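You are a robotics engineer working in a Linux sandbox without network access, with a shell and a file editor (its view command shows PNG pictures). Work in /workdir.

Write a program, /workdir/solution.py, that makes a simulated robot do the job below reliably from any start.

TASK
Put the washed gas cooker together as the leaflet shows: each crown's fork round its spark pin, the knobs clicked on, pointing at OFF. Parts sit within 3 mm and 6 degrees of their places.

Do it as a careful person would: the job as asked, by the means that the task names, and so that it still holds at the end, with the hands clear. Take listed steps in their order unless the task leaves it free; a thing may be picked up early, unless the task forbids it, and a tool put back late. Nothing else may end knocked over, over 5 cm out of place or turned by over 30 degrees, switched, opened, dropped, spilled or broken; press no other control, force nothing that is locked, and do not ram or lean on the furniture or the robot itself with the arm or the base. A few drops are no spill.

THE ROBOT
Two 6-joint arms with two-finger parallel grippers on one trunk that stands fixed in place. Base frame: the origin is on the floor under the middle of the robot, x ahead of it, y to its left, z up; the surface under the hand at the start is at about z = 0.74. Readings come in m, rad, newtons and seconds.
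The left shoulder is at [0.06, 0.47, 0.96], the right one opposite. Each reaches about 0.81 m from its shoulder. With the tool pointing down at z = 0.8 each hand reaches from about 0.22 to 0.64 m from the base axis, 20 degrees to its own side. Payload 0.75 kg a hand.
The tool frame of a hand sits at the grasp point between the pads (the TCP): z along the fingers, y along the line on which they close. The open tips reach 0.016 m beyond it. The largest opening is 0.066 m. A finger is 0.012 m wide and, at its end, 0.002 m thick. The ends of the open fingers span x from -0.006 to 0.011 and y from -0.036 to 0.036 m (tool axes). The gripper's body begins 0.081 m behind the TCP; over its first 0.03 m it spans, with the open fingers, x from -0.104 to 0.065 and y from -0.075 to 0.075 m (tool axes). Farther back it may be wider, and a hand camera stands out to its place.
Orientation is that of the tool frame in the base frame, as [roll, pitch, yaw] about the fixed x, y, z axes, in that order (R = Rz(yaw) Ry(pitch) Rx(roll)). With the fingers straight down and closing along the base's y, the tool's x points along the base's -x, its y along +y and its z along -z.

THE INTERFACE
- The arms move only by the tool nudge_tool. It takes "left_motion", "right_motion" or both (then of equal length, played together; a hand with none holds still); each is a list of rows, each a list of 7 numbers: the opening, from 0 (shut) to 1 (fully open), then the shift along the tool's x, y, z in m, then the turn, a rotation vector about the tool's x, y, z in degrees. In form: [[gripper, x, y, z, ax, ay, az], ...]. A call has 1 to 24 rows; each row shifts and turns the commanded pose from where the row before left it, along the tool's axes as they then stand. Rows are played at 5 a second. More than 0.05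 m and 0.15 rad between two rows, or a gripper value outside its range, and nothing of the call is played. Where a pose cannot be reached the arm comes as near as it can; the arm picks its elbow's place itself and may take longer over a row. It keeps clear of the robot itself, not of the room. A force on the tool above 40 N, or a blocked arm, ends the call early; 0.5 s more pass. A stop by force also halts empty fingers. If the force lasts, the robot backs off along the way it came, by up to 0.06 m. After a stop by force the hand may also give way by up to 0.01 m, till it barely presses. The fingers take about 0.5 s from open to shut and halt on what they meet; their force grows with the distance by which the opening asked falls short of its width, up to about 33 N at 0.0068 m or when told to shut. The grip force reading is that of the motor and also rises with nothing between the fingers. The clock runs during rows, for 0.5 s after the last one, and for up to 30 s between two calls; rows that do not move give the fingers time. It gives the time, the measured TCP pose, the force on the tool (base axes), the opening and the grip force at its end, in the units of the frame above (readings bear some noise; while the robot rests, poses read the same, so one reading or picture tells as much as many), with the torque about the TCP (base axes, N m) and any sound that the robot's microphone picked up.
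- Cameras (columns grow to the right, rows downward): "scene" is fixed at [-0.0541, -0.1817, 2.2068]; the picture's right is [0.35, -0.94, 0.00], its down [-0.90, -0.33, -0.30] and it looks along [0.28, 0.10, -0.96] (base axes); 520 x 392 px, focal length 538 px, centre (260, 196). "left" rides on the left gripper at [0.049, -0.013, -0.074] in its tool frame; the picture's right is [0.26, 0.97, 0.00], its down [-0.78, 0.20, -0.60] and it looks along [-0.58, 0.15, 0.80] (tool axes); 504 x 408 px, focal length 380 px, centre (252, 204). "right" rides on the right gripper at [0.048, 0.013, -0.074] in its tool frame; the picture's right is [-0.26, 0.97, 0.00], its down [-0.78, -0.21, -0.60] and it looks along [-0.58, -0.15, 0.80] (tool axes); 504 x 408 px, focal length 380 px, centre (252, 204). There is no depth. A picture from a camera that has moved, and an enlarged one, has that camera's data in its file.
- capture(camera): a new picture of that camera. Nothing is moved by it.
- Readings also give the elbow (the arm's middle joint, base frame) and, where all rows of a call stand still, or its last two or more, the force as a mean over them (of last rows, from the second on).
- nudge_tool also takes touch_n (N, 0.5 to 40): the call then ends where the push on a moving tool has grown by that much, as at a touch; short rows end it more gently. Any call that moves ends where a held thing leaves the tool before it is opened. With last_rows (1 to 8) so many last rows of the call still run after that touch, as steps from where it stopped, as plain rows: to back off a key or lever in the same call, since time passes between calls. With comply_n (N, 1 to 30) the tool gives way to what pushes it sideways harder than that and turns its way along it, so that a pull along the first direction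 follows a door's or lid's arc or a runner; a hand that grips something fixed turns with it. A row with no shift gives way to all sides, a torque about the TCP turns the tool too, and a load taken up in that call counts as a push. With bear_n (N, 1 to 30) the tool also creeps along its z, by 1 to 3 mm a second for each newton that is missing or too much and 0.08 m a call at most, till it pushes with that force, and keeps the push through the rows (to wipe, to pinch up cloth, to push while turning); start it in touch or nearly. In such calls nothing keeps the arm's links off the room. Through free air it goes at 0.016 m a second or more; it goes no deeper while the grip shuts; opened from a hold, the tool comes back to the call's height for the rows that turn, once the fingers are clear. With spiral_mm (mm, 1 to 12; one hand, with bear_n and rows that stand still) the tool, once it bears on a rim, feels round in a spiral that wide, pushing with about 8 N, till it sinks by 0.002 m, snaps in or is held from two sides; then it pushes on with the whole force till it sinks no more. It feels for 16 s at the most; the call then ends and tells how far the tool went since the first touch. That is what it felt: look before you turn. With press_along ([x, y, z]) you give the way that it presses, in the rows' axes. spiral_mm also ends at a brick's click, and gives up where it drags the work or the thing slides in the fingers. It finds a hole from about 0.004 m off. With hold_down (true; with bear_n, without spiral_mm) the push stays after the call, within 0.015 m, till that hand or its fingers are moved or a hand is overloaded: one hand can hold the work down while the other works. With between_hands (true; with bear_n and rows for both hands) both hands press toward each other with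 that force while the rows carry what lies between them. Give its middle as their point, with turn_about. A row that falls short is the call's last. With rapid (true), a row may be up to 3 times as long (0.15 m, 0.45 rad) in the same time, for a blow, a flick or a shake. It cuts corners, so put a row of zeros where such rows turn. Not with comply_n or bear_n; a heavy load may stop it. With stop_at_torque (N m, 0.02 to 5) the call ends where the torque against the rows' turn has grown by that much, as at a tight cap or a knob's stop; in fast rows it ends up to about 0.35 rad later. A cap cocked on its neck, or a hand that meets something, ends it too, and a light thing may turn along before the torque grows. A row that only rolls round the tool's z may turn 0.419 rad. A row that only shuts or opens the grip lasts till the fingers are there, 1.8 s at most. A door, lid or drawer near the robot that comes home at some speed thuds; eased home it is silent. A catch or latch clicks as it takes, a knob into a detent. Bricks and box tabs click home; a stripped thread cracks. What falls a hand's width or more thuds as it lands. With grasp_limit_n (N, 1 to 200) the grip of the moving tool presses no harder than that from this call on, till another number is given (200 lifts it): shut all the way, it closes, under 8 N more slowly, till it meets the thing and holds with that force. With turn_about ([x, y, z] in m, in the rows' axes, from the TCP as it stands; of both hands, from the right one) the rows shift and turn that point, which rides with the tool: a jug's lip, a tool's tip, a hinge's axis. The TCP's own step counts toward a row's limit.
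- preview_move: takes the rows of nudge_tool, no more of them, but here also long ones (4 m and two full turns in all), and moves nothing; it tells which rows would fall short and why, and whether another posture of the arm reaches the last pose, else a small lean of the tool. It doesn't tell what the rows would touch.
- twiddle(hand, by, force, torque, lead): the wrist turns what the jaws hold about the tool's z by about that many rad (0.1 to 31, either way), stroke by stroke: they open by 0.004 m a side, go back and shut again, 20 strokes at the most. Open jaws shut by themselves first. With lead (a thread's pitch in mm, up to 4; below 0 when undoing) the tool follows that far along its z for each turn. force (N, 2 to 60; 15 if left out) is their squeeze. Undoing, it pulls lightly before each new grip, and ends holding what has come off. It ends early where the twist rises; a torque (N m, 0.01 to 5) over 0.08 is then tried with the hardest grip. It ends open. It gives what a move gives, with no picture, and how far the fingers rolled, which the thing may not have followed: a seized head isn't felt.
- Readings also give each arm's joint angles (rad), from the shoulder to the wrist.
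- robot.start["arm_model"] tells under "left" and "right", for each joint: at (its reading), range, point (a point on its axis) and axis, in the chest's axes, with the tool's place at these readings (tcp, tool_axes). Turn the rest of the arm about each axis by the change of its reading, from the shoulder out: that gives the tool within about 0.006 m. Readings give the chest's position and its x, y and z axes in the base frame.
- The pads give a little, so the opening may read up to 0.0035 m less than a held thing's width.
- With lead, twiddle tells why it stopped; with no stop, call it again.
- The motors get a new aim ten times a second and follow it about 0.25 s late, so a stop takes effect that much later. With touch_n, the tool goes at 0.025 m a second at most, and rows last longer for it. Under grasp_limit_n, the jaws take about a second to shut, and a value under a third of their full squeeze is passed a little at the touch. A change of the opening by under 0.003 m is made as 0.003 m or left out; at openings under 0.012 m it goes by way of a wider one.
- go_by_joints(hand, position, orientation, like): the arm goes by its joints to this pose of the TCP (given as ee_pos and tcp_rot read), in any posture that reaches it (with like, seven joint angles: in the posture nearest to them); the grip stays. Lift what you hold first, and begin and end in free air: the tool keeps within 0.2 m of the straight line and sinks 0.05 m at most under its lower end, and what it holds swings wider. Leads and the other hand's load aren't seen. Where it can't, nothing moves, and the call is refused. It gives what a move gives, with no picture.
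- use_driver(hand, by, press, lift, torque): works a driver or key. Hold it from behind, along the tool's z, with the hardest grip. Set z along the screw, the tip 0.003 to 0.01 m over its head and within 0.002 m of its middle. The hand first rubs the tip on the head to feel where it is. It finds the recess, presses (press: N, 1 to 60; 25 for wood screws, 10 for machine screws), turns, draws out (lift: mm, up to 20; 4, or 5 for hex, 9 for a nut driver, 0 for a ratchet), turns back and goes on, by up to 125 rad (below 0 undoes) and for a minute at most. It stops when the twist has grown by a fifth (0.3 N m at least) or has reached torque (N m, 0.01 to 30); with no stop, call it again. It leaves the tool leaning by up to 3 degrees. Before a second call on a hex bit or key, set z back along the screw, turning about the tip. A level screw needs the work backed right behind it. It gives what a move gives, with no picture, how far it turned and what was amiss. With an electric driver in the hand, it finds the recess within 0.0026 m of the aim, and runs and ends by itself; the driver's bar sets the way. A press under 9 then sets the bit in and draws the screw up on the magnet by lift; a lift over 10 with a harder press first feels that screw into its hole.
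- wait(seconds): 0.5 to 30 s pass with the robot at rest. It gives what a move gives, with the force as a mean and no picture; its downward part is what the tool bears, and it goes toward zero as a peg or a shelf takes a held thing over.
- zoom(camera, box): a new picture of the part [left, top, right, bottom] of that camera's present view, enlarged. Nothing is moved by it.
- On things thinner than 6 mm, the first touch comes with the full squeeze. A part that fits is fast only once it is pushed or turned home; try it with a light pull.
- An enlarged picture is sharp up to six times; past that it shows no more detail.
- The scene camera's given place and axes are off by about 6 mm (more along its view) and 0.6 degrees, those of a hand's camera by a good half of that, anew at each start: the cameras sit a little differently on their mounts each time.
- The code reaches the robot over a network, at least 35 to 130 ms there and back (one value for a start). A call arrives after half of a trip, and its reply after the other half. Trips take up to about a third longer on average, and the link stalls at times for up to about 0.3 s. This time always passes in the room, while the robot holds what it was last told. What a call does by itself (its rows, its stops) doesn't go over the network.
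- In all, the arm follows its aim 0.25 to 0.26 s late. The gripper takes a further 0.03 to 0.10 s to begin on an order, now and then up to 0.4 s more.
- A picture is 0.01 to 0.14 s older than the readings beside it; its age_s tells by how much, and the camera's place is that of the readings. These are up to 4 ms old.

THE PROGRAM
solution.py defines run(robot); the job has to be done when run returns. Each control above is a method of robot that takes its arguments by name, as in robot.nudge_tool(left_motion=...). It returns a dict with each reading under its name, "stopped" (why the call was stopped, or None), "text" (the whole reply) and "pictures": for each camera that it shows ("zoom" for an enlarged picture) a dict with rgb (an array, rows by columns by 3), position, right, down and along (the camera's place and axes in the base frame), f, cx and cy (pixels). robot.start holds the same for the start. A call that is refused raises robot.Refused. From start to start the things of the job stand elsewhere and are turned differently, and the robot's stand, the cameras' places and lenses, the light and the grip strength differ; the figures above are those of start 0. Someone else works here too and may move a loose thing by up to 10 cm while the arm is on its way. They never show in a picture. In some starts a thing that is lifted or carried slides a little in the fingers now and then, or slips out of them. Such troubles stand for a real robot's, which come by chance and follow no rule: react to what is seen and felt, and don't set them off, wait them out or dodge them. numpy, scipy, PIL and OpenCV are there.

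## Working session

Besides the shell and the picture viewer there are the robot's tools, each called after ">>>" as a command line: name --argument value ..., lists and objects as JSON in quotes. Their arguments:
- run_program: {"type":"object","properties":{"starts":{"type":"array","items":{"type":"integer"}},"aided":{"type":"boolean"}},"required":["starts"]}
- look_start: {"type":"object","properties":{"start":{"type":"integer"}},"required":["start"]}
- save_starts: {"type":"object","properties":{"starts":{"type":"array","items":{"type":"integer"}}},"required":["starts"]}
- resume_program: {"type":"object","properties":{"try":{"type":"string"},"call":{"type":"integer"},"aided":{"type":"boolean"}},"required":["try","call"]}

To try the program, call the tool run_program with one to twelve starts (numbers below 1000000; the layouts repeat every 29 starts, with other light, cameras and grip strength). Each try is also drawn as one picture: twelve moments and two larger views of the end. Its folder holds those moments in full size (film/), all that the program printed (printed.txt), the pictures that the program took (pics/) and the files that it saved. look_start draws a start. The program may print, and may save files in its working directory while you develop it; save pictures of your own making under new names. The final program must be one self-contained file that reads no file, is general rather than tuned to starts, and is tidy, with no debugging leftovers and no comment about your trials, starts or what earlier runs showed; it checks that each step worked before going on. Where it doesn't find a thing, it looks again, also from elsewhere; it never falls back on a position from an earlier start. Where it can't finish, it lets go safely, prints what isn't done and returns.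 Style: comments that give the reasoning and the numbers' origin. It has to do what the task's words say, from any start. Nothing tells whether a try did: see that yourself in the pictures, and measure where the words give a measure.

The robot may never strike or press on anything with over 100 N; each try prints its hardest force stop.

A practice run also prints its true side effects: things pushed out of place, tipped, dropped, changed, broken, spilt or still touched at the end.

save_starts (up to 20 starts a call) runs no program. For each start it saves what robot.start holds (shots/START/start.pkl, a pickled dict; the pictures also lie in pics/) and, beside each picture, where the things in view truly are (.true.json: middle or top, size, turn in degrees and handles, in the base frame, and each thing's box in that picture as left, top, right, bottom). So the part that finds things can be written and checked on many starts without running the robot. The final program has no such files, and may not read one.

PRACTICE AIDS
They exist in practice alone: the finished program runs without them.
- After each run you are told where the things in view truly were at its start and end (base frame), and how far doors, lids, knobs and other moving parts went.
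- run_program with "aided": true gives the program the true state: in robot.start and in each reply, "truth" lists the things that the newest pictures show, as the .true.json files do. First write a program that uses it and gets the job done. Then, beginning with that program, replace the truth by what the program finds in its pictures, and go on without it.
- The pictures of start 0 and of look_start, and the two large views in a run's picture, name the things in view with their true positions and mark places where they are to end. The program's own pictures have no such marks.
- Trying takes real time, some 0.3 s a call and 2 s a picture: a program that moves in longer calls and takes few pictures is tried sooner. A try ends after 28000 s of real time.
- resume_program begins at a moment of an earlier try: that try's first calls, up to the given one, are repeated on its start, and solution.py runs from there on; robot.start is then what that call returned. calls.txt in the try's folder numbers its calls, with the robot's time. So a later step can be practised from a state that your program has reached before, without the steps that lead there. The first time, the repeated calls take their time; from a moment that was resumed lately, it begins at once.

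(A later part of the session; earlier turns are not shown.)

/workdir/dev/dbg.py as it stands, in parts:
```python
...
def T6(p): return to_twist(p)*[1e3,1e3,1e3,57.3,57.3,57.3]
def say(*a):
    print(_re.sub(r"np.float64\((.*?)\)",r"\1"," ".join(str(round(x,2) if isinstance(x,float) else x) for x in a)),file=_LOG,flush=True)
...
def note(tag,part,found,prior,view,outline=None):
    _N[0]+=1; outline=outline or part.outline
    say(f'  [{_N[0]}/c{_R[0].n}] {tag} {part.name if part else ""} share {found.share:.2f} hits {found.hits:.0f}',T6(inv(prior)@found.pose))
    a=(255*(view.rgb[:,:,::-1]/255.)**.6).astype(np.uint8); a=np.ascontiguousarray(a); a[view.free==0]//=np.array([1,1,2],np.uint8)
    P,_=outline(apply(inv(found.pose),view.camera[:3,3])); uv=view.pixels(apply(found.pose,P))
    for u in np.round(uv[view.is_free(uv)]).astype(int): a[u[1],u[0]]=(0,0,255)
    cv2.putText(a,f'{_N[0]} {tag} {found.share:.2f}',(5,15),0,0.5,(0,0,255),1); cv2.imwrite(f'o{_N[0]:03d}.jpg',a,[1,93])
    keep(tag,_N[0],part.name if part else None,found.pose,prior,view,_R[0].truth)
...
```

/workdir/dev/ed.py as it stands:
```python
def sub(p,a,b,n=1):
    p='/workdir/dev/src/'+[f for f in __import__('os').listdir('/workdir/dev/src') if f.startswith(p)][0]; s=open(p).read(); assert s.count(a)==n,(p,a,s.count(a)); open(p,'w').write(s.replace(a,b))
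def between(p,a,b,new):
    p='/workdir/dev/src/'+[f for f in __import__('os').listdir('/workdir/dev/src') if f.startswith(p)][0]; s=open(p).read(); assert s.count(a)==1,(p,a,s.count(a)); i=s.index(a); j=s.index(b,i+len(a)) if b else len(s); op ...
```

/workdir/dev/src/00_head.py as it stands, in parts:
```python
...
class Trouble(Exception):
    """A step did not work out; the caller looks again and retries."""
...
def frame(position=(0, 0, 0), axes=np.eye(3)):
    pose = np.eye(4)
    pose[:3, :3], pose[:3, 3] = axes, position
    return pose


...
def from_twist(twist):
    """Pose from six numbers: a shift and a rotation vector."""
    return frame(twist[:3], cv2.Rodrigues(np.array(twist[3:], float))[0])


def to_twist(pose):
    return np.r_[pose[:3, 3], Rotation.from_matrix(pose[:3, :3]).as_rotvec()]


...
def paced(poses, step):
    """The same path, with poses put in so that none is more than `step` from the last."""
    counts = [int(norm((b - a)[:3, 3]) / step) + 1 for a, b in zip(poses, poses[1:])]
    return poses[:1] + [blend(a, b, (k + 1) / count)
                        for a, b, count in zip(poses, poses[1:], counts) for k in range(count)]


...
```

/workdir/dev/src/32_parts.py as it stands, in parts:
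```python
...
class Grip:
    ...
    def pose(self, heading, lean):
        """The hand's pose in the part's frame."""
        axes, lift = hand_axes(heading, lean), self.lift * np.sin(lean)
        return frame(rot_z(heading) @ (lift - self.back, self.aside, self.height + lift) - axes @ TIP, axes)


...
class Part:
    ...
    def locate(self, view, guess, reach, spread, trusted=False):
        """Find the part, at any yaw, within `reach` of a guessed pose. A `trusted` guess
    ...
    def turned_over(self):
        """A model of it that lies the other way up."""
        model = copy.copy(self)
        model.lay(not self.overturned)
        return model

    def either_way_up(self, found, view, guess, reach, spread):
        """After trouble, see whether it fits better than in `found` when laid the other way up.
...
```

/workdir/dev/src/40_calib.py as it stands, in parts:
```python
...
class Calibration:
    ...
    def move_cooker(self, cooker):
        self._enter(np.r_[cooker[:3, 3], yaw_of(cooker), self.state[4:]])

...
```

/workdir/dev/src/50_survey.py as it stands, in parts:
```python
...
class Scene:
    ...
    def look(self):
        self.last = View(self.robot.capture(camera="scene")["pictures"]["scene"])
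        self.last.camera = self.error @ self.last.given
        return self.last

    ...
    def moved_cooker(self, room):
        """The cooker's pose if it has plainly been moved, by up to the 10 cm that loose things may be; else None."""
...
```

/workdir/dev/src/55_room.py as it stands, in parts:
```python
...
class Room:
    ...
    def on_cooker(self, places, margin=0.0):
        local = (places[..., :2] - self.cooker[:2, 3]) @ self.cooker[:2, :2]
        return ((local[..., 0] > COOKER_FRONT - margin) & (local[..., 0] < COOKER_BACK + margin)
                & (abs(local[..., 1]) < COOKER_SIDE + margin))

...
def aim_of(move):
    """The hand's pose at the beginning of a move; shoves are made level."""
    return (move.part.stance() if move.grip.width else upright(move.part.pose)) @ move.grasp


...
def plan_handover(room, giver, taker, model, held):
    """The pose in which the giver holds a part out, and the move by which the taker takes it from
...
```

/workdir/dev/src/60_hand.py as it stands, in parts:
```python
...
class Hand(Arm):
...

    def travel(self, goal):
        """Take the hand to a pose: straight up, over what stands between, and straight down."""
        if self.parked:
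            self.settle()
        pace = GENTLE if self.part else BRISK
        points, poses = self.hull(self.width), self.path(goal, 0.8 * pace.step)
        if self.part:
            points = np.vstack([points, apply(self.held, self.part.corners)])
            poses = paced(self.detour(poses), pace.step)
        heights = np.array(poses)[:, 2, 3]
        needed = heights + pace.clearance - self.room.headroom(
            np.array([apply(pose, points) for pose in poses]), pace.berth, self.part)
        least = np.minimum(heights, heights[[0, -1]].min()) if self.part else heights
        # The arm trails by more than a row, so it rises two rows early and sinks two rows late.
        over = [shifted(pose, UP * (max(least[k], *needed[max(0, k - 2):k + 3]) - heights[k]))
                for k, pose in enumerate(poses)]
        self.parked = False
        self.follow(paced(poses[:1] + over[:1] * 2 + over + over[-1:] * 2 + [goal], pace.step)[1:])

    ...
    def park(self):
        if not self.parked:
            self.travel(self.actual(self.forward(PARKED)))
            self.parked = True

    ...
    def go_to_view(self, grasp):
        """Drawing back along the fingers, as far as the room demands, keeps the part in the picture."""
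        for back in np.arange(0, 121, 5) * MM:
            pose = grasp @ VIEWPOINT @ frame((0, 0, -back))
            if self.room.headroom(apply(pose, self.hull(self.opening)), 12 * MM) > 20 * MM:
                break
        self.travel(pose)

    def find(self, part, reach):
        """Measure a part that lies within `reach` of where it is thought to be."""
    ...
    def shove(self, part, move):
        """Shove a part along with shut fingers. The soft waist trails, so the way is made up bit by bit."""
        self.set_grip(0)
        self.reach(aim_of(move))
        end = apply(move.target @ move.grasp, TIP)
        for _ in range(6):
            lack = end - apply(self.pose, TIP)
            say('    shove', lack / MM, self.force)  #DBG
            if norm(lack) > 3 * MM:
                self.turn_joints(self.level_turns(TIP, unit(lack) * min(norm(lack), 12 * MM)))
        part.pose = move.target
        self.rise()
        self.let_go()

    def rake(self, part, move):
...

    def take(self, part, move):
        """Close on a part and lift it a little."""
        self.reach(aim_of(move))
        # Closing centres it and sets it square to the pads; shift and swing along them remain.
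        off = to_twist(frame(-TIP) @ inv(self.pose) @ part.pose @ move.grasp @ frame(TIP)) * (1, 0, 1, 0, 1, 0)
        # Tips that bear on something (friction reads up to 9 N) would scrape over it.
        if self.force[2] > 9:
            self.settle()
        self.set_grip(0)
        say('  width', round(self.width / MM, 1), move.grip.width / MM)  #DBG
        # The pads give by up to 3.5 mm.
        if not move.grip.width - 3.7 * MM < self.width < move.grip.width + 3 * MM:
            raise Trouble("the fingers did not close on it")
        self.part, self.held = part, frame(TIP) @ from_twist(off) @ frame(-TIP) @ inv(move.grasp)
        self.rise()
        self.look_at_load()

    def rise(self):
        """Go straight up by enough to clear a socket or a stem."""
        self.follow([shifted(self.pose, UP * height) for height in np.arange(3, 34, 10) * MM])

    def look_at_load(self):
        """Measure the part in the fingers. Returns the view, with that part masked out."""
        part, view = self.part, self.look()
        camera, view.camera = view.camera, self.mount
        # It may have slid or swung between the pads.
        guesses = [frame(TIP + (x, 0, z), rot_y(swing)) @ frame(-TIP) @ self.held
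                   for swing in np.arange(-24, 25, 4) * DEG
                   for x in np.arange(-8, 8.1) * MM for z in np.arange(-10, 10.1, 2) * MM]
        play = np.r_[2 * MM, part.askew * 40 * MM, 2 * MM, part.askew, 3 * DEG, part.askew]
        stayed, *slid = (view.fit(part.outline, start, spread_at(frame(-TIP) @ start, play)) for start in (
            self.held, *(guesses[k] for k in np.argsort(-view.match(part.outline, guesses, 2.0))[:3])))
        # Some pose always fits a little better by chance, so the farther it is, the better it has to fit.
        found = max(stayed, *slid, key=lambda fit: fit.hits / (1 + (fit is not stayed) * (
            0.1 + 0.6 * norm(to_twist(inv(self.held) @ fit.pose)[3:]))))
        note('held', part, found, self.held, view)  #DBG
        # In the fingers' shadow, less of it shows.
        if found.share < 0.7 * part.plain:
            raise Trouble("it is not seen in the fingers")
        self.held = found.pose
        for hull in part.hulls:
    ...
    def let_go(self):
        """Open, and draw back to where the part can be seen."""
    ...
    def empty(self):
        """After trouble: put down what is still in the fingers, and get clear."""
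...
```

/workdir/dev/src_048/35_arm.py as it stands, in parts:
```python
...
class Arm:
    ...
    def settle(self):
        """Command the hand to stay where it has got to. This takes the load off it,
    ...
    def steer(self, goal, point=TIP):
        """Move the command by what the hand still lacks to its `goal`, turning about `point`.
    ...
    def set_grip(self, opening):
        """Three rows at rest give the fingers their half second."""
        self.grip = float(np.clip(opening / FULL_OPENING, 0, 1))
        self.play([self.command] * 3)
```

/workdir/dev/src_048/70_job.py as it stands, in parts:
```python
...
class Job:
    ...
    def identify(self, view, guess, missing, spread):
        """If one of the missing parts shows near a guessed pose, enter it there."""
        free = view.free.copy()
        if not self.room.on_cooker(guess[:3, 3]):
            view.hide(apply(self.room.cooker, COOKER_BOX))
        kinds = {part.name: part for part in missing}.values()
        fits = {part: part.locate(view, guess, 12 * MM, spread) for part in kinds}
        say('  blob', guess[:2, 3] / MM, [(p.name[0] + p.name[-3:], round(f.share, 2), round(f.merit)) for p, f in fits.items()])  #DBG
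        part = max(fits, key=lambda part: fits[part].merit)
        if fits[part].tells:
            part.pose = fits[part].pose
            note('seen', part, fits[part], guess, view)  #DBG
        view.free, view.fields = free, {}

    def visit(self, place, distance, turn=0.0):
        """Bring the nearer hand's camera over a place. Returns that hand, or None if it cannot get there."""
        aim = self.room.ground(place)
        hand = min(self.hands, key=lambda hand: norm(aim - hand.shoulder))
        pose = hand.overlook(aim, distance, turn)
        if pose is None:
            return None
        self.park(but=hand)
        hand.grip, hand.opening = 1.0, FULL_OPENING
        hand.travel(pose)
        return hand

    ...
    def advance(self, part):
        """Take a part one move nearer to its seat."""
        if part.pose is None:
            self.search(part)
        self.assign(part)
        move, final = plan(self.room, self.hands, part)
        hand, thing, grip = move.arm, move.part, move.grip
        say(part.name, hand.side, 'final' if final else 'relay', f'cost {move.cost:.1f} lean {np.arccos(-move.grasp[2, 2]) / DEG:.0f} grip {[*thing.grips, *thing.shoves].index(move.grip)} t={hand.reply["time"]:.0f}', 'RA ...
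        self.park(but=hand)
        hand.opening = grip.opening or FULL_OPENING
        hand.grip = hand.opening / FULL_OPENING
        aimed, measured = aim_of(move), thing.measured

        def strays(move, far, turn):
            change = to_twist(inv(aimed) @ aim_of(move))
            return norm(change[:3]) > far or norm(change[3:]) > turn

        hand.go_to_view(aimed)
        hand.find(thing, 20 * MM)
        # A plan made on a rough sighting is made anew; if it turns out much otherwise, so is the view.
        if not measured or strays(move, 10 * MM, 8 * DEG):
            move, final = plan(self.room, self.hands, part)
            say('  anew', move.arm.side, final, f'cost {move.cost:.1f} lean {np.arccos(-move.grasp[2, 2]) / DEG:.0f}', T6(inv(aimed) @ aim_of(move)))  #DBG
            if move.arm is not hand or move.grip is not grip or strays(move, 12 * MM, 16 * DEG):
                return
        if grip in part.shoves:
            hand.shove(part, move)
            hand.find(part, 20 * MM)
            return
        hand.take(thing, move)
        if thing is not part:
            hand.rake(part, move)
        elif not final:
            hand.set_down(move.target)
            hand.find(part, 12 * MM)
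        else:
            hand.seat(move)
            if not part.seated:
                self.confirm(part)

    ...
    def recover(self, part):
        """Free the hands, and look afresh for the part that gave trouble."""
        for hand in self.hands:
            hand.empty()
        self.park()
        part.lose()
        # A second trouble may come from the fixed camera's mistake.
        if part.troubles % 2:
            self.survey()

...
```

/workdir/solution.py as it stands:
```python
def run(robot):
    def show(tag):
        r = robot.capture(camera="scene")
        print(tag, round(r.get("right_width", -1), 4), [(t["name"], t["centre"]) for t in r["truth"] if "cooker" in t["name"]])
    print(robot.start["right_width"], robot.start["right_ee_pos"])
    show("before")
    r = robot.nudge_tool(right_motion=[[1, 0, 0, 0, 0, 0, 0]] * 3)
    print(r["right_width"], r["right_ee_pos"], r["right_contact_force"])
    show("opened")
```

```bash
cd /workdir/dev && cat src/00_head.py src/35_arm.py
```

```text
"""Put the washed gas cooker together: crowns, caps, pot supports, then knobs.

The fixed camera finds the cooker and the parts. Each hand's camera is then
calibrated against its own fingers and against the cooker, because the joint
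readings are degrees off. Every part is measured before the grasp, in the hand
and on its seat by fitting a model of its edges to the picture. A part that one
arm cannot carry to its seat with a nearly upright hand is first set down where
that arm, or the other one, can take it well. One that no grasp reaches is
shoved clear with shut fingers, or drawn in with a pot support.

Whatever goes amiss raises Trouble: the hands are freed, the cooker and the part
are looked for anew, and the next attempt is made from another side. A crown or
cap that has fallen on its top is turned right by passing it from hand to hand.

Lengths are in metres, angles in radians, poses are 4 x 4 matrices in the base
frame unless their name says otherwise.
"""
import collections
import contextlib
import copy
import itertools

import cv2
import numpy as np
from scipy.spatial.transform import Rotation

MM = 0.001
DEG = np.pi / 180
UP = np.array([0.0, 0.0, 1.0])


class Trouble(Exception):
    """A step did not work out; the caller looks again and retries."""


# ---------------------------------------------------------------- poses

def rot_y(a):
    c, s = np.cos(a), np.sin(a)
    return np.array([[c, 0, s], [0, 1, 0], [-s, 0, c]])


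def rot_z(a):
    c, s = np.cos(a), np.sin(a)
    return np.array([[c, -s, 0], [s, c, 0], [0, 0, 1]])


def frame(position=(0, 0, 0), axes=np.eye(3)):
    pose = np.eye(4)
    pose[:3, :3], pose[:3, 3] = axes, position
    return pose


def level(position=(0, 0, 0), yaw=0.0):
    return frame(position, rot_z(yaw))


def upright(pose):
    return level(pose[:3, 3], yaw_of(pose))


def inv(pose):
    return frame(-pose[:3, :3].T @ pose[:3, 3], pose[:3, :3].T)


def apply(pose, points):
    return np.asarray(points) @ pose[:3, :3].T + pose[:3, 3]


def from_twist(twist):
    """Pose from six numbers: a shift and a rotation vector."""
    return frame(twist[:3], cv2.Rodrigues(np.array(twist[3:], float))[0])


def to_twist(pose):
    return np.r_[pose[:3, 3], Rotation.from_matrix(pose[:3, :3]).as_rotvec()]


def shifted(pose, shift):
    return frame(pose[:3, 3] + shift, pose[:3, :3])


def blend(a, b, share):
    return a @ from_twist(share * to_twist(inv(a) @ b))


def paced(poses, step):
    """The same path, with poses put in so that none is more than `step` from the last."""
    counts = [int(norm((b - a)[:3, 3]) / step) + 1 for a, b in zip(poses, poses[1:])]
    return poses[:1] + [blend(a, b, (k + 1) / count)
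                        for a, b, count in zip(poses, poses[1:], counts) for k in range(count)]


def spread_at(pose, deviations):
    """The covariance, in a thing's own frame, of errors in the frame in which it has this pose."""
    slopes = np.array([to_twist(inv(pose) @ from_twist(1e-5 * axis) @ pose) / 1e-5 for axis in np.eye(6)]).T
    return (slopes * deviations) @ (slopes * deviations).T


def yaw_of(pose):
    return np.arctan2(pose[1, 0] - pose[0, 1], pose[0, 0] + pose[1, 1])


def tilt_of(pose):
    return np.arccos(np.clip(pose[2, 2], -1, 1))


def lean_of(hand):
    return np.pi - tilt_of(hand)


def wrap(angle, period=2 * np.pi):
    return (angle + period / 2) % period - period / 2


def norm(vector):
    return float(np.linalg.norm(vector))


def unit(vectors):
    return vectors / (np.linalg.norm(vectors, axis=-1, keepdims=True) + 1e-12)


def hand_axes(heading, lean):
    """Fingers down, then leant toward `heading`, the way the hand's camera looks.

    The fingers always close along a level line."""
    return rot_z(heading) @ rot_y(-lean) @ np.diag([-1.0, 1.0, -1.0])


# ---------------------------------------------------------------- arms

# Link sizes and joint ranges as robot.start["arm_model"] gives them. The last
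# three axes meet in the wrist, so the joints follow from a pose in closed form.
UPPER_ARM = np.array([0.06, 0.0, 0.30])
FOREARM, HAND = 0.30, 0.1998
JOINT_LOW = np.array([-3.05, -1.81, 0.25, -3.05, -1.83, -3.05])
JOINT_HIGH = np.array([3.05, 1.22, 3.10, 3.05, 2.19, 3.05])
# Planned poses leave room for corrections, and keep the wrist from lying straight, where it flips.
EASY_LOW = np.array([-2.9, -1.6, 0.2, -1.7, 0.22, -2.9])
EASY_HIGH = np.array([2.9, 1.205, 3.0, 1.7, 2.1, 2.9])
# Straight, the arm spans 0.606 m from shoulder to wrist.
STRETCH = 0.598
# Under the arm's weight the joints rest this far below their commands. Against its
# friction, a rising shoulder stays behind by SHOULDER_LAG more.
SAG = np.array([0, 1.0, 0.4, 0, 0, 0]) * DEG
SHOULDER_LAG = 2.3 * DEG
# N m per radian, from the force readings against the joints' lag behind their commands.
STIFFNESS = np.array([43, 265, 227, 10, 37, 10])
# What is unknown about an arm, as standard deviations: the six joint offsets (the
# wrist's make up most of the stated 2 to 6 degrees), the wrist's give, and what
# is left over at the fingers and at the shoulder.
ARM_ERRORS = np.r_[np.array([0.7, 0.7, 0.7, 3, 3, 3, 0.5]) * DEG,
                   [1 * MM] * 3, [0.3 * DEG] * 3, [1.5 * MM] * 3]
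# The front edge and the top of the deck that carries both arms.
DECK_FRONT, DECK_TOP = 0.18, 0.835
# Folded inward over the deck, where it hides none of the table.
PARKED = np.array([1.45, -0.45, 1.95, 0.0, 1.64, 0.0])


class Arm:
    """One arm. `reading` and `command` are in the terms of the motors' readings;
    `pose` is where the fingers really are, by the calibration in `errors`."""

    def __init__(self, robot, side):
        self.robot, self.side = robot, side
        self.sign = 1 if side == "right" else -1
        self.shoulder = (np.array(robot.start["chest position"])
                         + robot.start["arm_model"][side]["point"][1])
        self.errors = np.zeros(len(ARM_ERRORS))
        self.grip, self.heard = 1.0, ""
        self._take(robot.start)
        self.command = self.reading
        # The camera's pose in the hand: as stated, and as it turns out to be.
        self.nominal_mount = inv(self.reading) @ View(robot.start["pictures"][side]).given
        self.mount = self.nominal_mount

    def _take(self, reply):
        self.reply = reply
        self.heard += str(reply.get("heard", ""))
        axes = Rotation.from_euler("xyz", reply[self.side + "_tcp_rot"]).as_matrix()
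        self.reading = frame(reply[self.side + "_ee_pos"], axes)
        self.width = reply[self.side + "_width"]
        self.force = np.array(reply[self.side + "_contact_force"])

    def forward(self, q):
        axes = rot_z(self.sign * q[0]) @ rot_y(q[1])
        elbow = self.shoulder + axes @ UPPER_ARM
        axes = axes @ rot_y(q[2])
        wrist = elbow + FOREARM * axes[:, 2]
        axes = axes @ rot_z(self.sign * q[3]) @ rot_y(q[4]) @ rot_z(self.sign * q[5])
        return frame(wrist + HAND * axes[:, 2], axes)

    def joints(self, pose):
        """Joint angles for a pose; beyond its reach the arm is stretched toward it."""
        w = pose[:3, 3] - HAND * pose[:3, 2] - self.shoulder
        upper, crank = norm(UPPER_ARM), np.arctan2(UPPER_ARM[0], UPPER_ARM[2])
        cos = np.clip((w @ w - upper ** 2 - FOREARM ** 2) / (2 * upper * FOREARM), -1, 1)
        bend, azimuth = np.arccos(cos), np.arctan2(w[1], w[0])
        raised = (np.arctan2(np.hypot(w[0], w[1]), w[2]) - crank
                  - np.arctan2(FOREARM * np.sin(bend), upper + FOREARM * cos))
        r = (rot_z(azimuth) @ rot_y(raised + bend + crank)).T @ pose[:3, :3]
        return np.array([self.sign * azimuth, raised, bend + crank,
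                         self.sign * np.arctan2(r[1, 2], r[0, 2]),
                         np.arccos(np.clip(r[2, 2], -1, 1)),
                         self.sign * np.arctan2(r[2, 1], -r[2, 0])])

    def stretch(self, poses):
        """How far the wrist is from the shoulder."""
        return np.linalg.norm(poses[..., :3, 3] - HAND * poses[..., :3, 2] - self.shoulder, axis=-1)

    def strain(self, pose):
        """0 for a pose that is easy to hold, more near the arm's limits, infinite beyond them."""
        stretch, q = self.stretch(pose), self.joints(pose) - self.errors[:6]
        if stretch > STRETCH or np.any(q < EASY_LOW) or np.any(q > EASY_HIGH):
            return np.inf
        # In the last centimetre of its reach, friction alone reads nearly as the 40 N that stop the arm.
        reach = max(0, (stretch - 0.55) / 0.035) ** 2 + max(0, (stretch - 0.588) / 0.006) ** 2
        # A low shoulder, a nearly straight wrist, a rolled forearm and a wound-up hand.
        return (reach + max(0, (q[1] - 1.1) / 0.06) ** 2 + max(0, (0.5 - q[4]) / 0.2) ** 2
                + (q[3] / 1.2) ** 2 + 0.2 * (q[5] / 2) ** 2)

    @staticmethod
    def _joint_errors(q, errors):
        """Fixed offsets, and a give of the wrist that grows as the hand leans out."""
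        return errors[:6] + errors[6] * np.sin(q[1] + q[2] + q[4]) * np.eye(6)[4]

    def actual(self, reading, errors=None):
        errors = self.errors if errors is None else errors
        q = self.joints(reading)
        pose = self.forward(q + self._joint_errors(q, errors)) @ from_twist(errors[7:13])
        return shifted(pose, errors[13:])

    def as_read(self, pose):
        """The reading at which the fingers really are at `pose`."""
        q = self.joints(shifted(pose, -self.errors[13:]) @ inv(from_twist(self.errors[7:13])))
        return self.forward(np.clip(q - self._joint_errors(q, self.errors), JOINT_LOW, JOINT_HIGH))

    @property
    def pose(self):
        return self.actual(self.reading)

    def settle(self):
        """Command the hand to stay where it has got to. This takes the load off it,
        and after a call that left the command unknown, makes it known again."""
        self.command = self.forward(np.clip(self.joints(self.reading) - SAG, JOINT_LOW, JOINT_HIGH))
        try:
            self._take(self.robot.go_by_joints(
                hand=self.side, position=self.command[:3, 3].tolist(), like=self.reply[self.side + "_joint angles"],
                orientation=Rotation.from_matrix(self.command[:3, :3]).as_euler("xyz").tolist()))
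        except self.robot.Refused:
            say('   REFUSED settle', _tb.format_exc()[-200:])  #DBG
            self.command = self.reading

    def play(self, commands):
        """Play commanded poses, in rows just under the allowed 0.05 m and 0.15 rad.
        Returns why it stopped early, or None."""
        commands = collections.deque(commands)
        while commands:
            rows = []
            while commands and len(rows) < 24:
                step = to_twist(inv(self.command) @ commands[0])
                count = int(max(norm(step[:3]) / 0.045, norm(step[3:]) / 0.14)) + 1
                step = step / count
                self.command = self.command @ from_twist(step)
                rows.append([float(v) for v in (self.grip, *step[:3], *step[3:] / DEG)])
                if count == 1:
                    commands.popleft()
            self._take(self.robot.nudge_tool(**{self.side + "_motion": rows}))
            keep('lag', self.side, self.joints(self.command), self.joints(self.reading), self.force, self.reply[self.side + '_moment'], bool(self.reply['stopped']))  #DBG
            stopped = self.reply["stopped"]
            if stopped or "out of reach" in self.reply["text"]:
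                self.settle()
            if stopped:
                return stopped
        return None

    def move(self, commands):
        stopped = self.play(commands)
        if stopped:
            raise Trouble(f"the {self.side} arm stopped: {stopped}")

    def path(self, goal, step):
        """Poses that lead to a goal by turning all joints evenly."""
        a, b = self.joints(self.reading), self.joints(self.as_read(goal))
        coarse = [self.forward(a + (b - a) * share) for share in np.linspace(0, 1, 11)]
        moves = [to_twist(inv(p) @ q) for p, q in zip(coarse, coarse[1:])]
        count = int(10 * max(max(norm(m[:3]) / step, norm(m[3:]) / 0.13) for m in moves)) + 1
        return [self.actual(self.forward(a + (b - a) * k / count)) for k in range(count + 1)]

    def follow(self, poses):
        """Take the fingers through some poses, leading the shoulder wherever it rises."""
        commands, last, lead = [], self.joints(self.reading)[1], 0.0
        before = self.joints(self.reading), self.joints(self.command)  #DBG
        for pose in poses:
            q = self.joints(self.as_read(pose))
            if abs(q[1] - last) > 0.1 * DEG:
                last, lead = q[1], SHOULDER_LAG * (q[1] < last)
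            commands.append(self.forward(np.clip(q - SAG - lead * np.eye(6)[1], JOINT_LOW, JOINT_HIGH)))
        self.move(commands)
        keep('follow', self.side, before, np.array([self.joints(c) for c in commands]), self.joints(self.reading), (self.pose - poses[-1])[:3, 3])  #DBG

    def steer(self, goal, point=TIP):
        """Move the command by what the hand still lacks to its `goal`, turning about `point`.

        The command thus keeps its lead over the hand, which friction demands."""
        # An almost straight arm no longer follows, so the hand rather leans out by a few degrees.
        place = apply(goal, point)
        axis = unit(np.cross(place - self.shoulder, UP))
        lean = frame(place) @ from_twist(np.r_[0, 0, 0, axis * DEG]) @ frame(-place)
        for _ in range(8):
            if self.stretch(goal) > STRETCH:
                goal = lean @ goal
                say('    lean out')  #DBG
        pose, aim = self.pose, self.actual(self.command)
        axes = goal[:3, :3] @ pose[:3, :3].T @ aim[:3, :3]
        place += apply(aim, point) - apply(pose, point)
        target = self.as_read(frame(place - axes @ point, axes))
        self.move(paced([self.command, target], 12 * MM)[1:])

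    def slopes(self, point):
        """How `point` (in the hand) moves with each joint."""
        q, here = self.joints(self.reading), apply(self.pose, point)
        nudged = [apply(self.actual(self.forward(q + 1e-4 * axis)), point) for axis in np.eye(6)]
        return (np.array(nudged) - here).T / 1e-4

    def turn_joints(self, turns):
        self.move([self.forward(np.clip(self.joints(self.command) + turns, JOINT_LOW, JOINT_HIGH))])

    def push(self, point, force):
        """Press down with `force` more. A command that merely went down would also press outward."""
        self.turn_joints(-force * self.slopes(point)[2] / STIFFNESS)

    def level_turns(self, point, shift):
        """Turns of waist, elbow and wrist that shift `point`; the shoulder has too much friction to reverse."""
        turns = np.zeros(6)
        turns[::2] = np.linalg.lstsq(self.slopes(point)[:, ::2], shift, 0.05)[0]
        return turns

    def stir(self, point, radius, down):
        """Take `point` once round a level circle and back to its middle, while the shoulder lets it `down`."""
        middle, fall, commands = self.joints(self.command), down / -self.slopes(point)[2, 1], []
        for k in range(1, 13):
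            turns = self.level_turns(point, (k < 12) * radius * rot_z(k * 30 * DEG)[:, 0])
            turns[1] = fall * min(1, k / 6)
            commands.append(self.forward(np.clip(middle + turns, JOINT_LOW, JOINT_HIGH)))
        self.move(commands)

    def descend(self, point, goal, end, tolerance):
        """Let `point` (in the hand) down toward the place `goal`, until it is `end` over it
        or bears on something. Returns how high over the goal it has got.

        Reversing the shoulder takes 2 cm of command, so it only ever goes down. Waist
        and elbow follow closely; they aim so that the shoulder's arc passes through the goal."""
        free, last = 4.0, np.inf
        for step in range(30):
            here, slopes = apply(self.pose, point), self.slopes(point)
            height = here[2] - goal[2]
            turns = np.linalg.solve(slopes[:, :3], goal - here + UP * min(height, 0))
            outward = slopes[:, 2] - slopes[:, 1] * slopes[2, 2] / slopes[2, 1]
            due = abs(turns) * (norm(slopes[:, 0]), 0, norm(outward)) > tolerance
            say(f'    de {(here - goal) / MM} f{self.force[2]:.0f} {"w" * int(due[0])}{"e" * int(due[2])}')  #DBG
            # The upward force read while it still sinks is friction; 5 N on top of that is a touch.
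            if step and last - height > MM:
                free = max(free, min(self.force[2], 9.0))
            elif self.force[2] > free + 5:
                break
            # Friction alone keeps it within 6 mm of the commanded arc; farther off, it pushes on something.
            lag = slopes @ (self.joints(self.command) + SAG - self.joints(self.reading))
            if step and norm(lag - slopes[:, 1] * lag[2] / slopes[2, 1]) > 9 * MM:
                say('    WOUND', (self.joints(self.command) + SAG - self.joints(self.reading)) / DEG, self.force)  #DBG
                break
            # It waits 6 mm short of the goal until the aim is good.
            waiting = due.any() and step < 16 and height > 2 * MM
            if height < end + 0.7 * MM and not waiting:
                break
            turns *= 0.9 * due
            down = np.clip(height - (max(end, 6 * MM) if waiting else end), 0, 4 * MM)
            turns[1] = max(0, (down + slopes[2, 2] * turns[2]) / -slopes[2, 1])
            self.turn_joints(np.r_[turns, 0, 0, 0])
            last = height
        return apply(self.pose, point)[2] - goal[2]

    def hull(self, opening):
        """Points over the hand's underside, closest together near the fingertips."""
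        fingers = finger_points(np.vstack([FINGER_SKIN, FINGER_HEEL]), opening)
        return np.vstack([*fingers, HAND_BODY, apply(self.mount, CAMERA_BOX)])

    def picture(self):
        return View(self.robot.capture(camera=self.side)["pictures"][self.side])

    def look(self):
        return self.prepared(self.picture())

    def prepared(self, view):
        """A view from this hand, with its camera put right and the fingers masked out."""
        view.reading = view.given @ inv(self.nominal_mount)
        view.camera = self.mount
        for shape in (FINGER_BLADE, FINGER_ROOT):
            for points in finger_points(shape, self.width):
                view.hide(points)
        view.camera = self.actual(view.reading) @ self.mount
        return view

        """Three rows at rest give the fingers their half second."""
        self.grip = float(np.clip(opening / FULL_OPENING, 0, 1))
        self.play([self.command] * 3)
```

```bash
cd /workdir/dev && python - <<'EOF'
from ed import *
sub('60','''        """Shove a part along with shut fingers. The soft waist trails, so the way is made up bit by bit."""
        self.set_grip(0)
''','''        """Shove a part along with shut fingers. The soft waist trails, so the way is made up bit by bit."""
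        # Down there they have no room to open, not even after trouble.
        self.opening = 0.0
        self.set_grip(0)
''')
sub('60','''        part.pose = move.target
        self.rise()
        self.let_go()
''','''        part.pose, self.opening = move.target, FULL_OPENING
        self.rise()
        self.go_to_view(self.pose)
        self.set_grip(self.opening)
''')
between('60','    def take(self, part, move):','    def rise(self):','''    def take(self, part, move):
        """Close on a part and lift it a little."""
        self.reach(aim_of(move))
        # Tips that bear on something (friction reads up to 9 N) would scrape over it.
        if self.force[2] > 9:
            self.settle()
        self.close_on(part, move)
        self.rise()
        self.look_at_load()

    def close_on(self, part, move):
        # Closing centres it and sets it square to the pads; shift and swing along them remain.
        off = to_twist(frame(-TIP) @ inv(self.pose) @ move.part.pose @ move.grasp @ frame(TIP)) * (1, 0, 1, 0, 1, 0)
        self.set_grip(0)
        say('  width', round(self.width / MM, 1), move.grip.width / MM)  #DBG
        # The pads give by up to 3.5 mm.
        if not move.grip.width - 3.7 * MM < self.width < move.grip.width + 3 * MM:
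            raise Trouble("the fingers did not close on it")
        self.part, self.held = part, frame(TIP) @ from_twist(off) @ frame(-TIP) @ inv(move.grasp)

    def take_over(self, giver):
        """Take an overturned part out of the other hand by its top, so that it can be set down the right way up."""
        part, model = giver.part, giver.part.turned_over()
        turn = frame(UP * part.height, np.diag([1.0, -1.0, -1.0]))
        offer, move = plan_handover(self.room, giver, self, model, giver.held @ turn)
        giver.travel(offer)
        giver.look_at_load()
        model.pose = giver.pose @ giver.held @ turn
        self.prepare(move.grip.opening)
        self.travel(model.pose @ move.grasp @ VIEWPOINT @ frame((0, 0, -30 * MM)))
        try:
            self.home_in(move)
            self.close_on(part, move)
        finally:
            if self.part:
                part.lay(overturned=False)
                giver.part = None
            (giver if self.part else self).back_off()
        self.look_at_load()

    def home_in(self, move):
        """Come up to a part in the other hand. Held sideways, the hands disagree by up to 1.5 cm."""
        model = move.part
        for back, reach in ((55 * MM, 15 * MM), (25 * MM, 5 * MM)):
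            self.steer(model.pose @ move.grasp @ frame((0, 0, -back)))
            view = self.look()
            view.camera = inv(model.pose) @ view.camera
            found = model.locate(view, frame(), reach, np.r_[[5 * MM] * 3, [3 * DEG] * 3], trusted=True)
            note('offered', model, found, frame(), view)  #DBG
            if found.share < model.plain:
                raise Trouble("it is not seen in the other hand")
            model.pose = model.pose @ found.pose
        # Its distance is no surer than 4 mm, and too deep is the lesser fault.
        for back in (12 * MM, 12 * MM, -4 * MM, -4 * MM, -4 * MM):
            self.steer(model.pose @ move.grasp @ frame((0, 0, -back)))
            say('    home', T6(inv(model.pose @ move.grasp) @ self.pose), self.force)  #DBG

    def back_off(self):
        """Open, and leave the other hand along the line of the fingers."""
        self.set_grip(self.opening)
        self.move(paced([self.command, self.command @ frame((0, 0, -80 * MM))], GENTLE.step)[1:])
        self.park()

''')
sub('60','''    def travel(self, goal):''','''    def prepare(self, opening):
        """Set how far the fingers open, from the next move on."""
        self.opening, self.grip = opening, opening / FULL_OPENING

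    def travel(self, goal):''')
sub('70','''        hand.grip, hand.opening = 1.0, FULL_OPENING
''','''        hand.prepare(FULL_OPENING)
''')
sub('70','''        hand.opening = grip.opening or FULL_OPENING
        hand.grip = hand.opening / FULL_OPENING
''','''        hand.prepare(grip.opening or FULL_OPENING)
''')
sub('70','''        if not measured or strays(move, 10 * MM, 8 * DEG):
''','''        if not measured or grip not in (*thing.grips, *thing.shoves) or strays(move, 10 * MM, 8 * DEG):
''')
sub('70','''        elif not final:
''','''        elif part.overturned:
            other = next(each for each in self.hands if each is not hand)
            other.take_over(hand)
            other.empty()
            other.find(part, 12 * MM)
        elif not final:
''')
sub('70','''        part = max(fits, key=lambda part: fits[part].merit)
''','''        fits = {part: part.either_way_up(found, view, guess, 12 * MM, spread) for part, found in fits.items()}
        part = max(fits, key=lambda part: fits[part].merit)
''')
sub('70','''        """Free the hands, and look afresh for the part that gave trouble."""
        for hand in self.hands:
            hand.empty()
        self.park()
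''','''        """Free the hands, and look afresh for the cooker and for the part that gave trouble."""
        for hand in self.hands:
            hand.empty()
        self.park()
        cooker = self.scene.moved_cooker(self.room)
        if cooker is not None:
            for each in self.parts:
                if each.pose is not None and self.room.on_cooker(each.pose[:3, 3]):
                    each.pose = cooker @ inv(self.room.cooker) @ each.pose
            self.calibration.move_cooker(cooker)
''')
EOF
cat x_resume.py; cat x_tmp.py; cat dbg.py; cat src/20_vision.py
```

```text
# ---- dev: go on from the middle of an earlier try; what is seated is taken from the truth
_getattr = Spy.__getattr__
_WATCH = {}
def _spy(s, name):
    f = _getattr(s, name)
    def g(**k):
        o = f(**k)
        for t in o.get('truth') or []:
            if 'cooker' in t['name'] or t['tilt'] > 60 or t['name'] in _WATCH:
                now = (t['centre'], t['yaw'], t['tilt']); old = _WATCH.get(t['name'])
                if old is None or norm(np.subtract(old[0], now[0])) > .0015 or abs(old[2] - now[2]) > 3:
                    if not any(w in t['name'] for w in ('knob', 'support')):
                        _WATCH[t['name']] = now; say('   TRUE', s.n, name, t['name'], *now)
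        return o
    return g
Spy.__getattr__ = _spy
_init = Job.__init__
def init(self, robot):
    st = dict(robot.start); pics = {side: robot.capture(camera=side)['pictures'][side] for side in ('left', 'right')}
    st.update(robot.wait(seconds=0.5)); st['pictures'] = pics
    st.setdefault('arm_model', {side: {'point': [None, [0.06, y, 0]]} for side, y in (('left', .47), ('right', -.47))})
    robot.start = st
    _init(self, robot)
    for h in self.hands: h.grip = 1.0
Job.__init__ = init
_calibrate = Job.calibrate
def calibrate(self, scout):
    _calibrate(self, scout)
    self.scene.look(); T = list(_R[0].truth)
    ck = next(t for t in T if 'cooker' in t['name']); a = ck['yaw'] * DEG
    true = level((ck['centre'][0] - .012 * np.sin(a), ck['centre'][1] + .012 * np.cos(a), .798), a + np.pi / 2)
    if abs(wrap(yaw_of(true) - yaw_of(self.room.cooker))) > 1: say('cooker turned round?')
    for t in T:
        c = apply(inv(true), t['centre']); w = t['name'].split()
        if c[2] > .012 and t['tilt'] < 5 and 'cooker' not in w:
            k = int(np.argmin(abs(np.array(BURNERS) - c[1])))
            if abs(BURNERS[k] - c[1]) < .005 and abs(c[0] - STEM_X * ('knob' in w)) < .009:
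                p = next(p for p in self.parts if all(x in w for x in p.name.split()) and not p.seated)
                if p.size and self.room.sizes[k] != p.size:
                    j = self.room.sizes.index(p.size); self.room.sizes[j], self.room.sizes[k] = self.room.sizes[k], p.size
                p.home = level((STEM_X * isinstance(p, Knob), BURNERS[k], p.rise)); p.pose = self.room.seat(p)
                p.seated = p.measured = p.clicked = p.given = True; say('given', p.name, k)
Job.calibrate = calibrate
_step0 = Job.step
def step(self, parts):
    if len(parts) > 3 or isinstance(parts[0], (Support, Knob)): return True
    parts = [p for p in parts if not getattr(p, 'given', 0)]
    return _step0(self, parts) if parts else True
Job.step = step
import builtins as _b
def print(*a, **k):
    if k or not str(a[0]).startswith('Not done'): _b.print(*a, **k)
TROUBLES_PER_PART = 2
MOVES_PER_STEP = 5
# ---- dev harness
import re as _re, pickle, time as _time, os as _os, traceback as _tb
np.set_printoptions(linewidth=250,suppress=True,precision=1)
_LOG=open('log.txt','w'); _KEEP=[]; _N=[0]; _R=[None]
def T6(p): return to_twist(p)*[1e3,1e3,1e3,57.3,57.3,57.3]
def say(*a):
    print(_re.sub(r"np.float64\((.*?)\)",r"\1"," ".join(str(round(x,2) if isinstance(x,float) else x) for x in a)),file=_LOG,flush=True)
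def keep(tag,*a):
    _KEEP.append((tag,[dict(rgb=x.rgb,f=x.f,centre=x.centre,camera=x.camera,given=x.given,free=np.packbits(x.free),reading=getattr(x,'reading',None)) if isinstance(x,View) else x for x in a]))
def note(tag,part,found,prior,view,outline=None):
    _N[0]+=1; outline=outline or part.outline
    say(f'  [{_N[0]}/c{_R[0].n}] {tag} {part.name if part else ""} share {found.share:.2f} hits {found.hits:.0f}',T6(inv(prior)@found.pose))
    a=(255*(view.rgb[:,:,::-1]/255.)**.6).astype(np.uint8); a=np.ascontiguousarray(a); a[view.free==0]//=np.array([1,1,2],np.uint8)
    P,_=outline(apply(inv(found.pose),view.camera[:3,3])); uv=view.pixels(apply(found.pose,P))
    for u in np.round(uv[view.is_free(uv)]).astype(int): a[u[1],u[0]]=(0,0,255)
    cv2.putText(a,f'{_N[0]} {tag} {found.share:.2f}',(5,15),0,0.5,(0,0,255),1); cv2.imwrite(f'o{_N[0]:03d}.jpg',a,[1,93])
    keep(tag,_N[0],part.name if part else None,found.pose,prior,view,_R[0].truth)
class Spy:
    def __init__(s,r): s.r=r; s.start=r.start; s.Refused=r.Refused; s.n=0; s.truth=None; _R[0]=s
    def __getattr__(s,name):
        def f(**k):
            s.n+=1; o=getattr(s.r,name)(**k); s.truth=o.get('truth',s.truth)
            if o.get('stopped'): say('   STOP',s.n,o['stopped'],o.get('time'))
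            if 'out of reach' in o.get('text',''): say('   REACH',s.n,[l for l in o['text'].split('\n') if 'out of reach' in l][0][:200])
            if o.get('heard'): say('   HEARD',s.n,repr(o.get('heard')))
            return o
        return f
_run=run
def run(robot):
    t=_time.time()
    try: _run(Spy(robot))
    except Exception:
        say(_tb.format_exc()); print(_tb.format_exc()[-600:])
    say('calls',_R[0].n,'real',round(_time.time()-t))
    pickle.dump(_KEEP,open('keep.pkl','wb'))
# ---------------------------------------------------------------- fitting edges

class View:
    """A picture with its camera. An outline is a function of the eye's place in a
    thing's own frame that gives points on the visible edges and their directions."""

    def __init__(self, picture):
        self.rgb, self.f = np.asarray(picture["rgb"]), picture["f"]
        self.centre = np.array([picture["cx"], picture["cy"]]) - 0.5
        axes = np.array([picture["right"], picture["down"], picture["along"]]).T
        self.given = frame(picture["position"], Rotation.from_matrix(axes).as_matrix())
        self.camera = self.given
        self.free = np.zeros(self.rgb.shape[:2], np.uint8)
        self.free[3:-3, 3:-3] = 1
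        # The root evens out the contrast between black parts and bright steel.
        image = cv2.GaussianBlur(16 * np.sqrt(self.rgb.astype(np.float32) + 4), (0, 0), 0.8)
        self.gx = cv2.Sobel(image, cv2.CV_32F, 1, 0) / 8
        self.gy = cv2.Sobel(image, cv2.CV_32F, 0, 1) / 8
        self.fields = {}

    def project(self, points):
        """Pixels of points given in the camera's frame."""
        return self.centre + self.f * points[..., :2] / np.maximum(points[..., 2:], 1e-3)

    def pixels(self, points):
        return self.project(apply(inv(self.camera), points))

    def on_plane(self, pixels, height):
        rays = np.c_[(np.atleast_2d(pixels) - self.centre) / self.f, np.ones(np.size(pixels) // 2)]
        rays = rays @ self.camera[:3, :3].T
        return self.camera[:3, 3] + rays * (height - self.camera[2, 3]) / rays[:, 2:]

    def sample(self, image, pixels):
        if not pixels.size:
            return np.zeros(pixels.shape[:2] + image.shape[2:])
        return cv2.remap(image, pixels.astype(np.float32), None, cv2.INTER_LINEAR)

    def is_free(self, pixels):
        return self.sample(self.free, pixels[None])[0] > 0

    def hide(self, points, margin=3):
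        """Mask out the hull of these points (base frame) as standing in the way."""
        local = apply(inv(self.camera), points)
        pixels = self.project(local[local[:, 2] > 0.005])
        if len(pixels) > 2:
            hull = cv2.convexHull(np.clip(pixels, -5000, 5000).round().astype(np.int32))
            cv2.fillConvexPoly(self.free, hull, 0)
            cv2.polylines(self.free, [hull], True, 0, 2 * margin + 1)
        self.fields = {}

    def scale(self, pose):
        """Pixels per metre at this place."""
        return self.f / norm(pose[:3, 3] - self.camera[:3, 3])

    def brightness(self, points):
        """The median grey value at those of the points that are in view."""
        pixels = self.pixels(points)
        values = self.sample(self.rgb, pixels[None])[0][self.is_free(pixels)]
        return float(np.median(values)) if len(values) else np.nan

    def _trace(self, local, directions):
        pixels = self.project(local)
        return pixels, unit(self.project(local + 1e-4 * directions) - pixels)

    def match(self, outline, poses, blur):
        """For each pose, how well edges in the picture run along the outline (about 0 to 1)."""
        if blur not in self.fields:
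            # Doubled angles ignore which side of an edge is the bright one. Slopes under 2.5 are mostly grain.
            power = (self.gx ** 2 + self.gy ** 2).mean(2) + 2.5 ** 2
            doubled = np.dstack([(self.gy ** 2 - self.gx ** 2).mean(2), (-2 * self.gx * self.gy).mean(2)])
            self.fields[blur] = cv2.GaussianBlur(doubled * (self.free / power)[..., None], (0, 0), blur)
        poses = inv(self.camera) @ np.array(poses)
        points, directions = outline(inv(poses[len(poses) // 2])[:3, 3])
        if not len(points):
            return np.zeros(len(poses))
        scores = []
        for batch in np.array_split(poses.astype(np.float32), len(poses) // 500 + 1):
            axes = batch[:, :3, :3].transpose(0, 2, 1)
            pixels, t = self._trace(points @ axes + batch[:, None, :3, 3], directions @ axes)
            got = self.sample(self.fields[blur], pixels)
            scores.append((got[..., 0] * (t[..., 0] ** 2 - t[..., 1] ** 2)
                           + got[..., 1] * 2 * t[..., 0] * t[..., 1]).mean(1))
        return np.concatenate(scores)

    def edges(self, pixels, along, reach):
        """The offset across `along` to the likeliest edge near each pixel, and its weight."""
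        across = np.stack([along[:, 1], -along[:, 0]], 1)
        steps = np.arange(-reach - 1, reach + 1.01, 0.5)
        slope = 0
        for side in (-1.5, 0, 1.5):
            at = (pixels + side * along)[:, None] + steps[None, :, None] * across[:, None]
            slope = slope + (self.sample(self.gx, at) * across[:, 0, None, None]
                             + self.sample(self.gy, at) * across[:, 1, None, None]) / 3
        slope = np.sqrt((slope ** 2).mean(2))
        # Each peak of the slope is an edge, placed by a parabola; at a slope of 3, just over the grain, it counts half.
        a, b, c = slope[:, :-2], slope[:, 1:-1], slope[:, 2:]
        weight = np.where((b > a) & (b >= c) & (b > 1), b * b / (b * b + 9), 0)
        offset = steps[1:-1] + 0.25 * np.clip((a - c) / np.minimum(a - 2 * b + c, -1e-6), -1, 1)
        best = np.arange(len(b)), (weight * np.exp(-0.5 * (offset / (0.6 * reach)) ** 2)).argmax(1)
        return across, offset[best], weight[best]

    def fit(self, outline, prior, spread, start=None, reaches=(6, 5, 4, 3, 3, 2, 2)):
        """Pull a pose onto the picture's edges.

        `spread` is the covariance of the pose about `prior` (or its six standard
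        deviations) in the thing's own frame; `reaches` are the search widths in
        pixels, one for each round."""
        spread = np.diag(np.square(spread)) if np.ndim(spread) == 1 else spread
        stiffness = np.linalg.inv(spread)
        pose = prior if start is None else start
        for reach in reaches:
            seen = inv(self.camera) @ pose
            points, directions = outline(inv(seen)[:3, 3])
            local = apply(seen, points)
            pixels, along = self._trace(local, directions @ seen[:3, :3].T)
            keep = self.is_free(pixels) & (local[:, 2] > 0.02)
            if keep.sum() < 8:
                return Fit(pose, np.zeros((6, 6)), 0.0, 0.0, 0.0)
            points, local = points[keep], local[keep]
            across, offset, weight = self.edges(pixels[keep], along[keep], reach)
            pull = np.c_[across, -(across * local[:, :2]).sum(1) / local[:, 2]] * self.f / local[:, 2:]
            pull = pull @ seen[:3, :3]
            slopes = np.c_[pull, np.cross(points, pull)]
            away, step = to_twist(inv(prior) @ pose), np.zeros(6)
            # Reweighting lets go of the points that have caught on a shadow or on another thing.
            for _ in range(5):
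                trust = weight / (1 + ((offset - slopes @ step) / (0.3 * reach)) ** 2)
                information = slopes.T @ (slopes * trust[:, None])
                step = np.linalg.solve(information + stiffness, slopes.T @ (trust * offset) - stiffness @ away)
            pose = pose @ from_twist(step)
        hits = (weight * (np.abs(offset - slopes @ step) < 1)).sum()
        return Fit(pose, information, hits, hits / len(weight), keep.mean())


class Fit:
    """A fitted pose. `hits` counts the outline's points that lie within a pixel of an edge,
    weighted by contrast; `share` is their part of those in view, and `shown` the part in view."""

    def __init__(self, pose, information, hits, share, shown):
        self.pose, self.information, self.hits, self.share = pose, information, hits, share
        # For telling models apart: up to 35 % of an outline meets edges by chance.
        self.merit = hits - 0.35 * hits / max(share, 1e-6)
        # Whether it tells that the thing is there; a sliver beside a mask may fit anything.
        self.tells = self.merit > 10 and shown > 0.3


def grid(pose, reach, step):
    """Poses shifted over a level square round `pose`."""
    steps = np.arange(-reach, reach + step / 2, step)
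    poses = np.tile(pose, (len(steps) ** 2, 1, 1))
    poses[:, :2, 3] += np.array(list(itertools.product(steps, steps)))
    return poses


def ring(centre, radius, count):
    """Points of a level circle, their directions and their outward normals."""
    angles = (np.arange(count) + 0.5) * 2 * np.pi / count
    out = np.c_[np.cos(angles), np.sin(angles), np.zeros(count)]
    return np.asarray(centre) + radius * out, np.cross(UP, out), out


def circle(centre, radius, count, eye=None, facing=0.0, rise=0.0):
    """A level circle. With an eye, only where the wall at it faces the eye; the
    wall's normal rises by `rise` for a cone, and a negative radius looks inward."""
    points, directions, out = ring(centre, abs(radius), count)
    if eye is None:
        return points, directions
    normals = unit(np.sign(radius) * out + rise * UP)
    keep = (normals * unit(eye - points)).sum(1) > facing
    return points[keep], directions[keep]


def line(a, b, count):
    a, b = np.array(a, float), np.array(b, float)
    return a + np.outer((np.arange(count) + 0.5) / count, b - a), np.tile(unit(b - a), (count, 1))


def rod(a, b, radius, count, eye):
    """The two sides of a round rod, as the eye sees them."""
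    points, directions = line(a, b, count)
    toward = eye - a - directions[0] * ((eye - a) @ directions[0])
    sine = radius / norm(toward)
    side = np.cross(directions[0], unit(toward)) * np.sqrt(max(0, 1 - sine ** 2))
    return [(points + radius * (sine * unit(toward) + s * side), directions) for s in (1, -1)]


def joined(edges):
    return np.vstack([e[0] for e in edges]), np.vstack([e[1] for e in edges])
```

```bash
cd /workdir/dev && python - <<'EOF'
from ed import *
sub('70','''        fits = {part: part.either_way_up(found, view, guess, 12 * MM, spread) for part, found in fits.items()}
        part = max(fits, key=lambda part: fits[part].merit)
        if fits[part].tells:
            part.pose = fits[part].pose
            note('seen', part, fits[part], guess, view)  #DBG
''','''        part = max(fits, key=lambda part: fits[part].merit)
        found = part.either_way_up(fits[part], view, guess, 12 * MM, spread)
        if found.tells:
            part.pose = found.pose
            note('seen', part, found, guess, view)  #DBG
''')
EOF
cat > x_tmp.py <<'EOF'
TROUBLES_PER_PART = 4
MOVES_PER_STEP = 14
_init2 = Job.__init__
def init2(self, robot):
    _init2(self, robot)
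    for p in self.parts[:6]: p.troubles = 1
Job.__init__ = init2
EOF
./build.sh x_resume.py x_tmp.py 2>&1 | tail -3; cat build.sh; ls ../ | head -20; ls -d ../*/ 
```

```text
cat: x_resume.py: No such file or directory
cat: x_tmp.py: No such file or directory
2299 solution.py
#!/bin/bash
cd /workdir
if [ "$1" = final ]; then cat dev/src/*.py | grep -v '#DBG$' > solution.py; else cat dev/src/*.py dev/dbg.py "$@" > solution.py; fi
python -m py_compile solution.py && wc -l solution.py
__pycache__
dev
pics
runs
shots
solution.py
start0
../__pycache__/
../dev/
../pics/
../runs/
../shots/
../start0/
```

```bash
cd /workdir/dev && ./build.sh dev/x_resume.py dev/x_tmp.py 2>&1 | tail -3; sed -n '318,330p' ../runs/050_start102/calls.txt | cut -c1-150
```

```text
2358 solution.py
318 532.6 s capture
319 537.0 s nudge_tool
320 537.8 s go_by_joints
321 538.6 s go_by_joints
322 540.2 s nudge_tool
323 541.6 s nudge_tool
324 543.7 s nudge_tool
325 549.1 s nudge_tool
326 549.2 s capture
327 549.4 s zoom
328 558.8 s go_by_joints
329 564.2 s nudge_tool
330 566.1 s nudge_tool
```

>>> resume_program --try "050_start102" --call 325 --aided true

```text
start 102: the program ran to its end; ended at 1131 s after 356 calls; force stops 0; side effects: none; picture: runs/053_start102/film.png
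truly, at the start (base frame, m): table-top gas cooker middle [0.371, -0.048, 0.781], turned -91.0 degrees; large flame crown middle [0.568, -0.189, 0.75], turned 101.0 degrees; large flame cap middle [0.584, -0.277, 0.746], turned -175.0 degrees; round pot support middle [0.372, 0.368, 0.763], turned 131.0 degrees; small flame crown middle [0.642, 0.178, 0.75], turned 145.0 degrees; small flame cap middle [0.562, -0.073, 0.746], turned 94.0 degrees; round pot support middle [0.579, 0.344, 0.763], turned 122.0 degrees; medium flame crown middle [0.648, 0.047, 0.75], turned 125.0 degrees; medium flame cap middle [0.55, 0.096, 0.746], turned 64.0 degrees; round pot support middle [0.322, -0.479, 0.763], turned 34.0 degrees; gas knob middle [0.323, -0.356, 0.753], turned -57.0 degrees; gas knob middle [0.451, -0.37, 0.753], turned -117.0 degrees; gas knob middle [0.597, -0.356, 0.753], turned 69.0 degrees
truly, at the end (base frame, m): table-top gas cooker middle [0.371, -0.048, 0.781], turned -91.0 degrees; large flame crown middle [0.392, 0.116, 0.815], turned -92.0 degrees; large flame cap middle [0.386, 0.117, 0.826], turned -121.0 degrees; round pot support middle [0.372, 0.368, 0.763], turned 131.0 degrees; small flame crown middle [0.388, -0.049, 0.815], turned -90.0 degrees; small flame cap middle [0.329, 0.038, 0.804], turned 35.0 degrees; round pot support middle [0.579, 0.344, 0.763], turned 122.0 degrees; medium flame crown middle [0.385, -0.214, 0.815], turned -90.0 degrees; medium flame cap middle [0.379, -0.215, 0.826], turned 9.0 degrees; round pot support middle [0.322, -0.479, 0.763], turned 34.0 degrees; gas knob middle [0.323, -0.356, 0.753], turned -57.0 degrees; gas knob middle [0.451, -0.37, 0.753], turned -117.0 degrees; gas knob middle [0.597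, -0.356, 0.753], turned 69.0 degrees
small cap: the hand came down on something
small cap: the hand came down on something
small cap: the right arm stopped: stopped in row 4 (right hand): the held thing left the tool; the commanded pose is now the measured one
```

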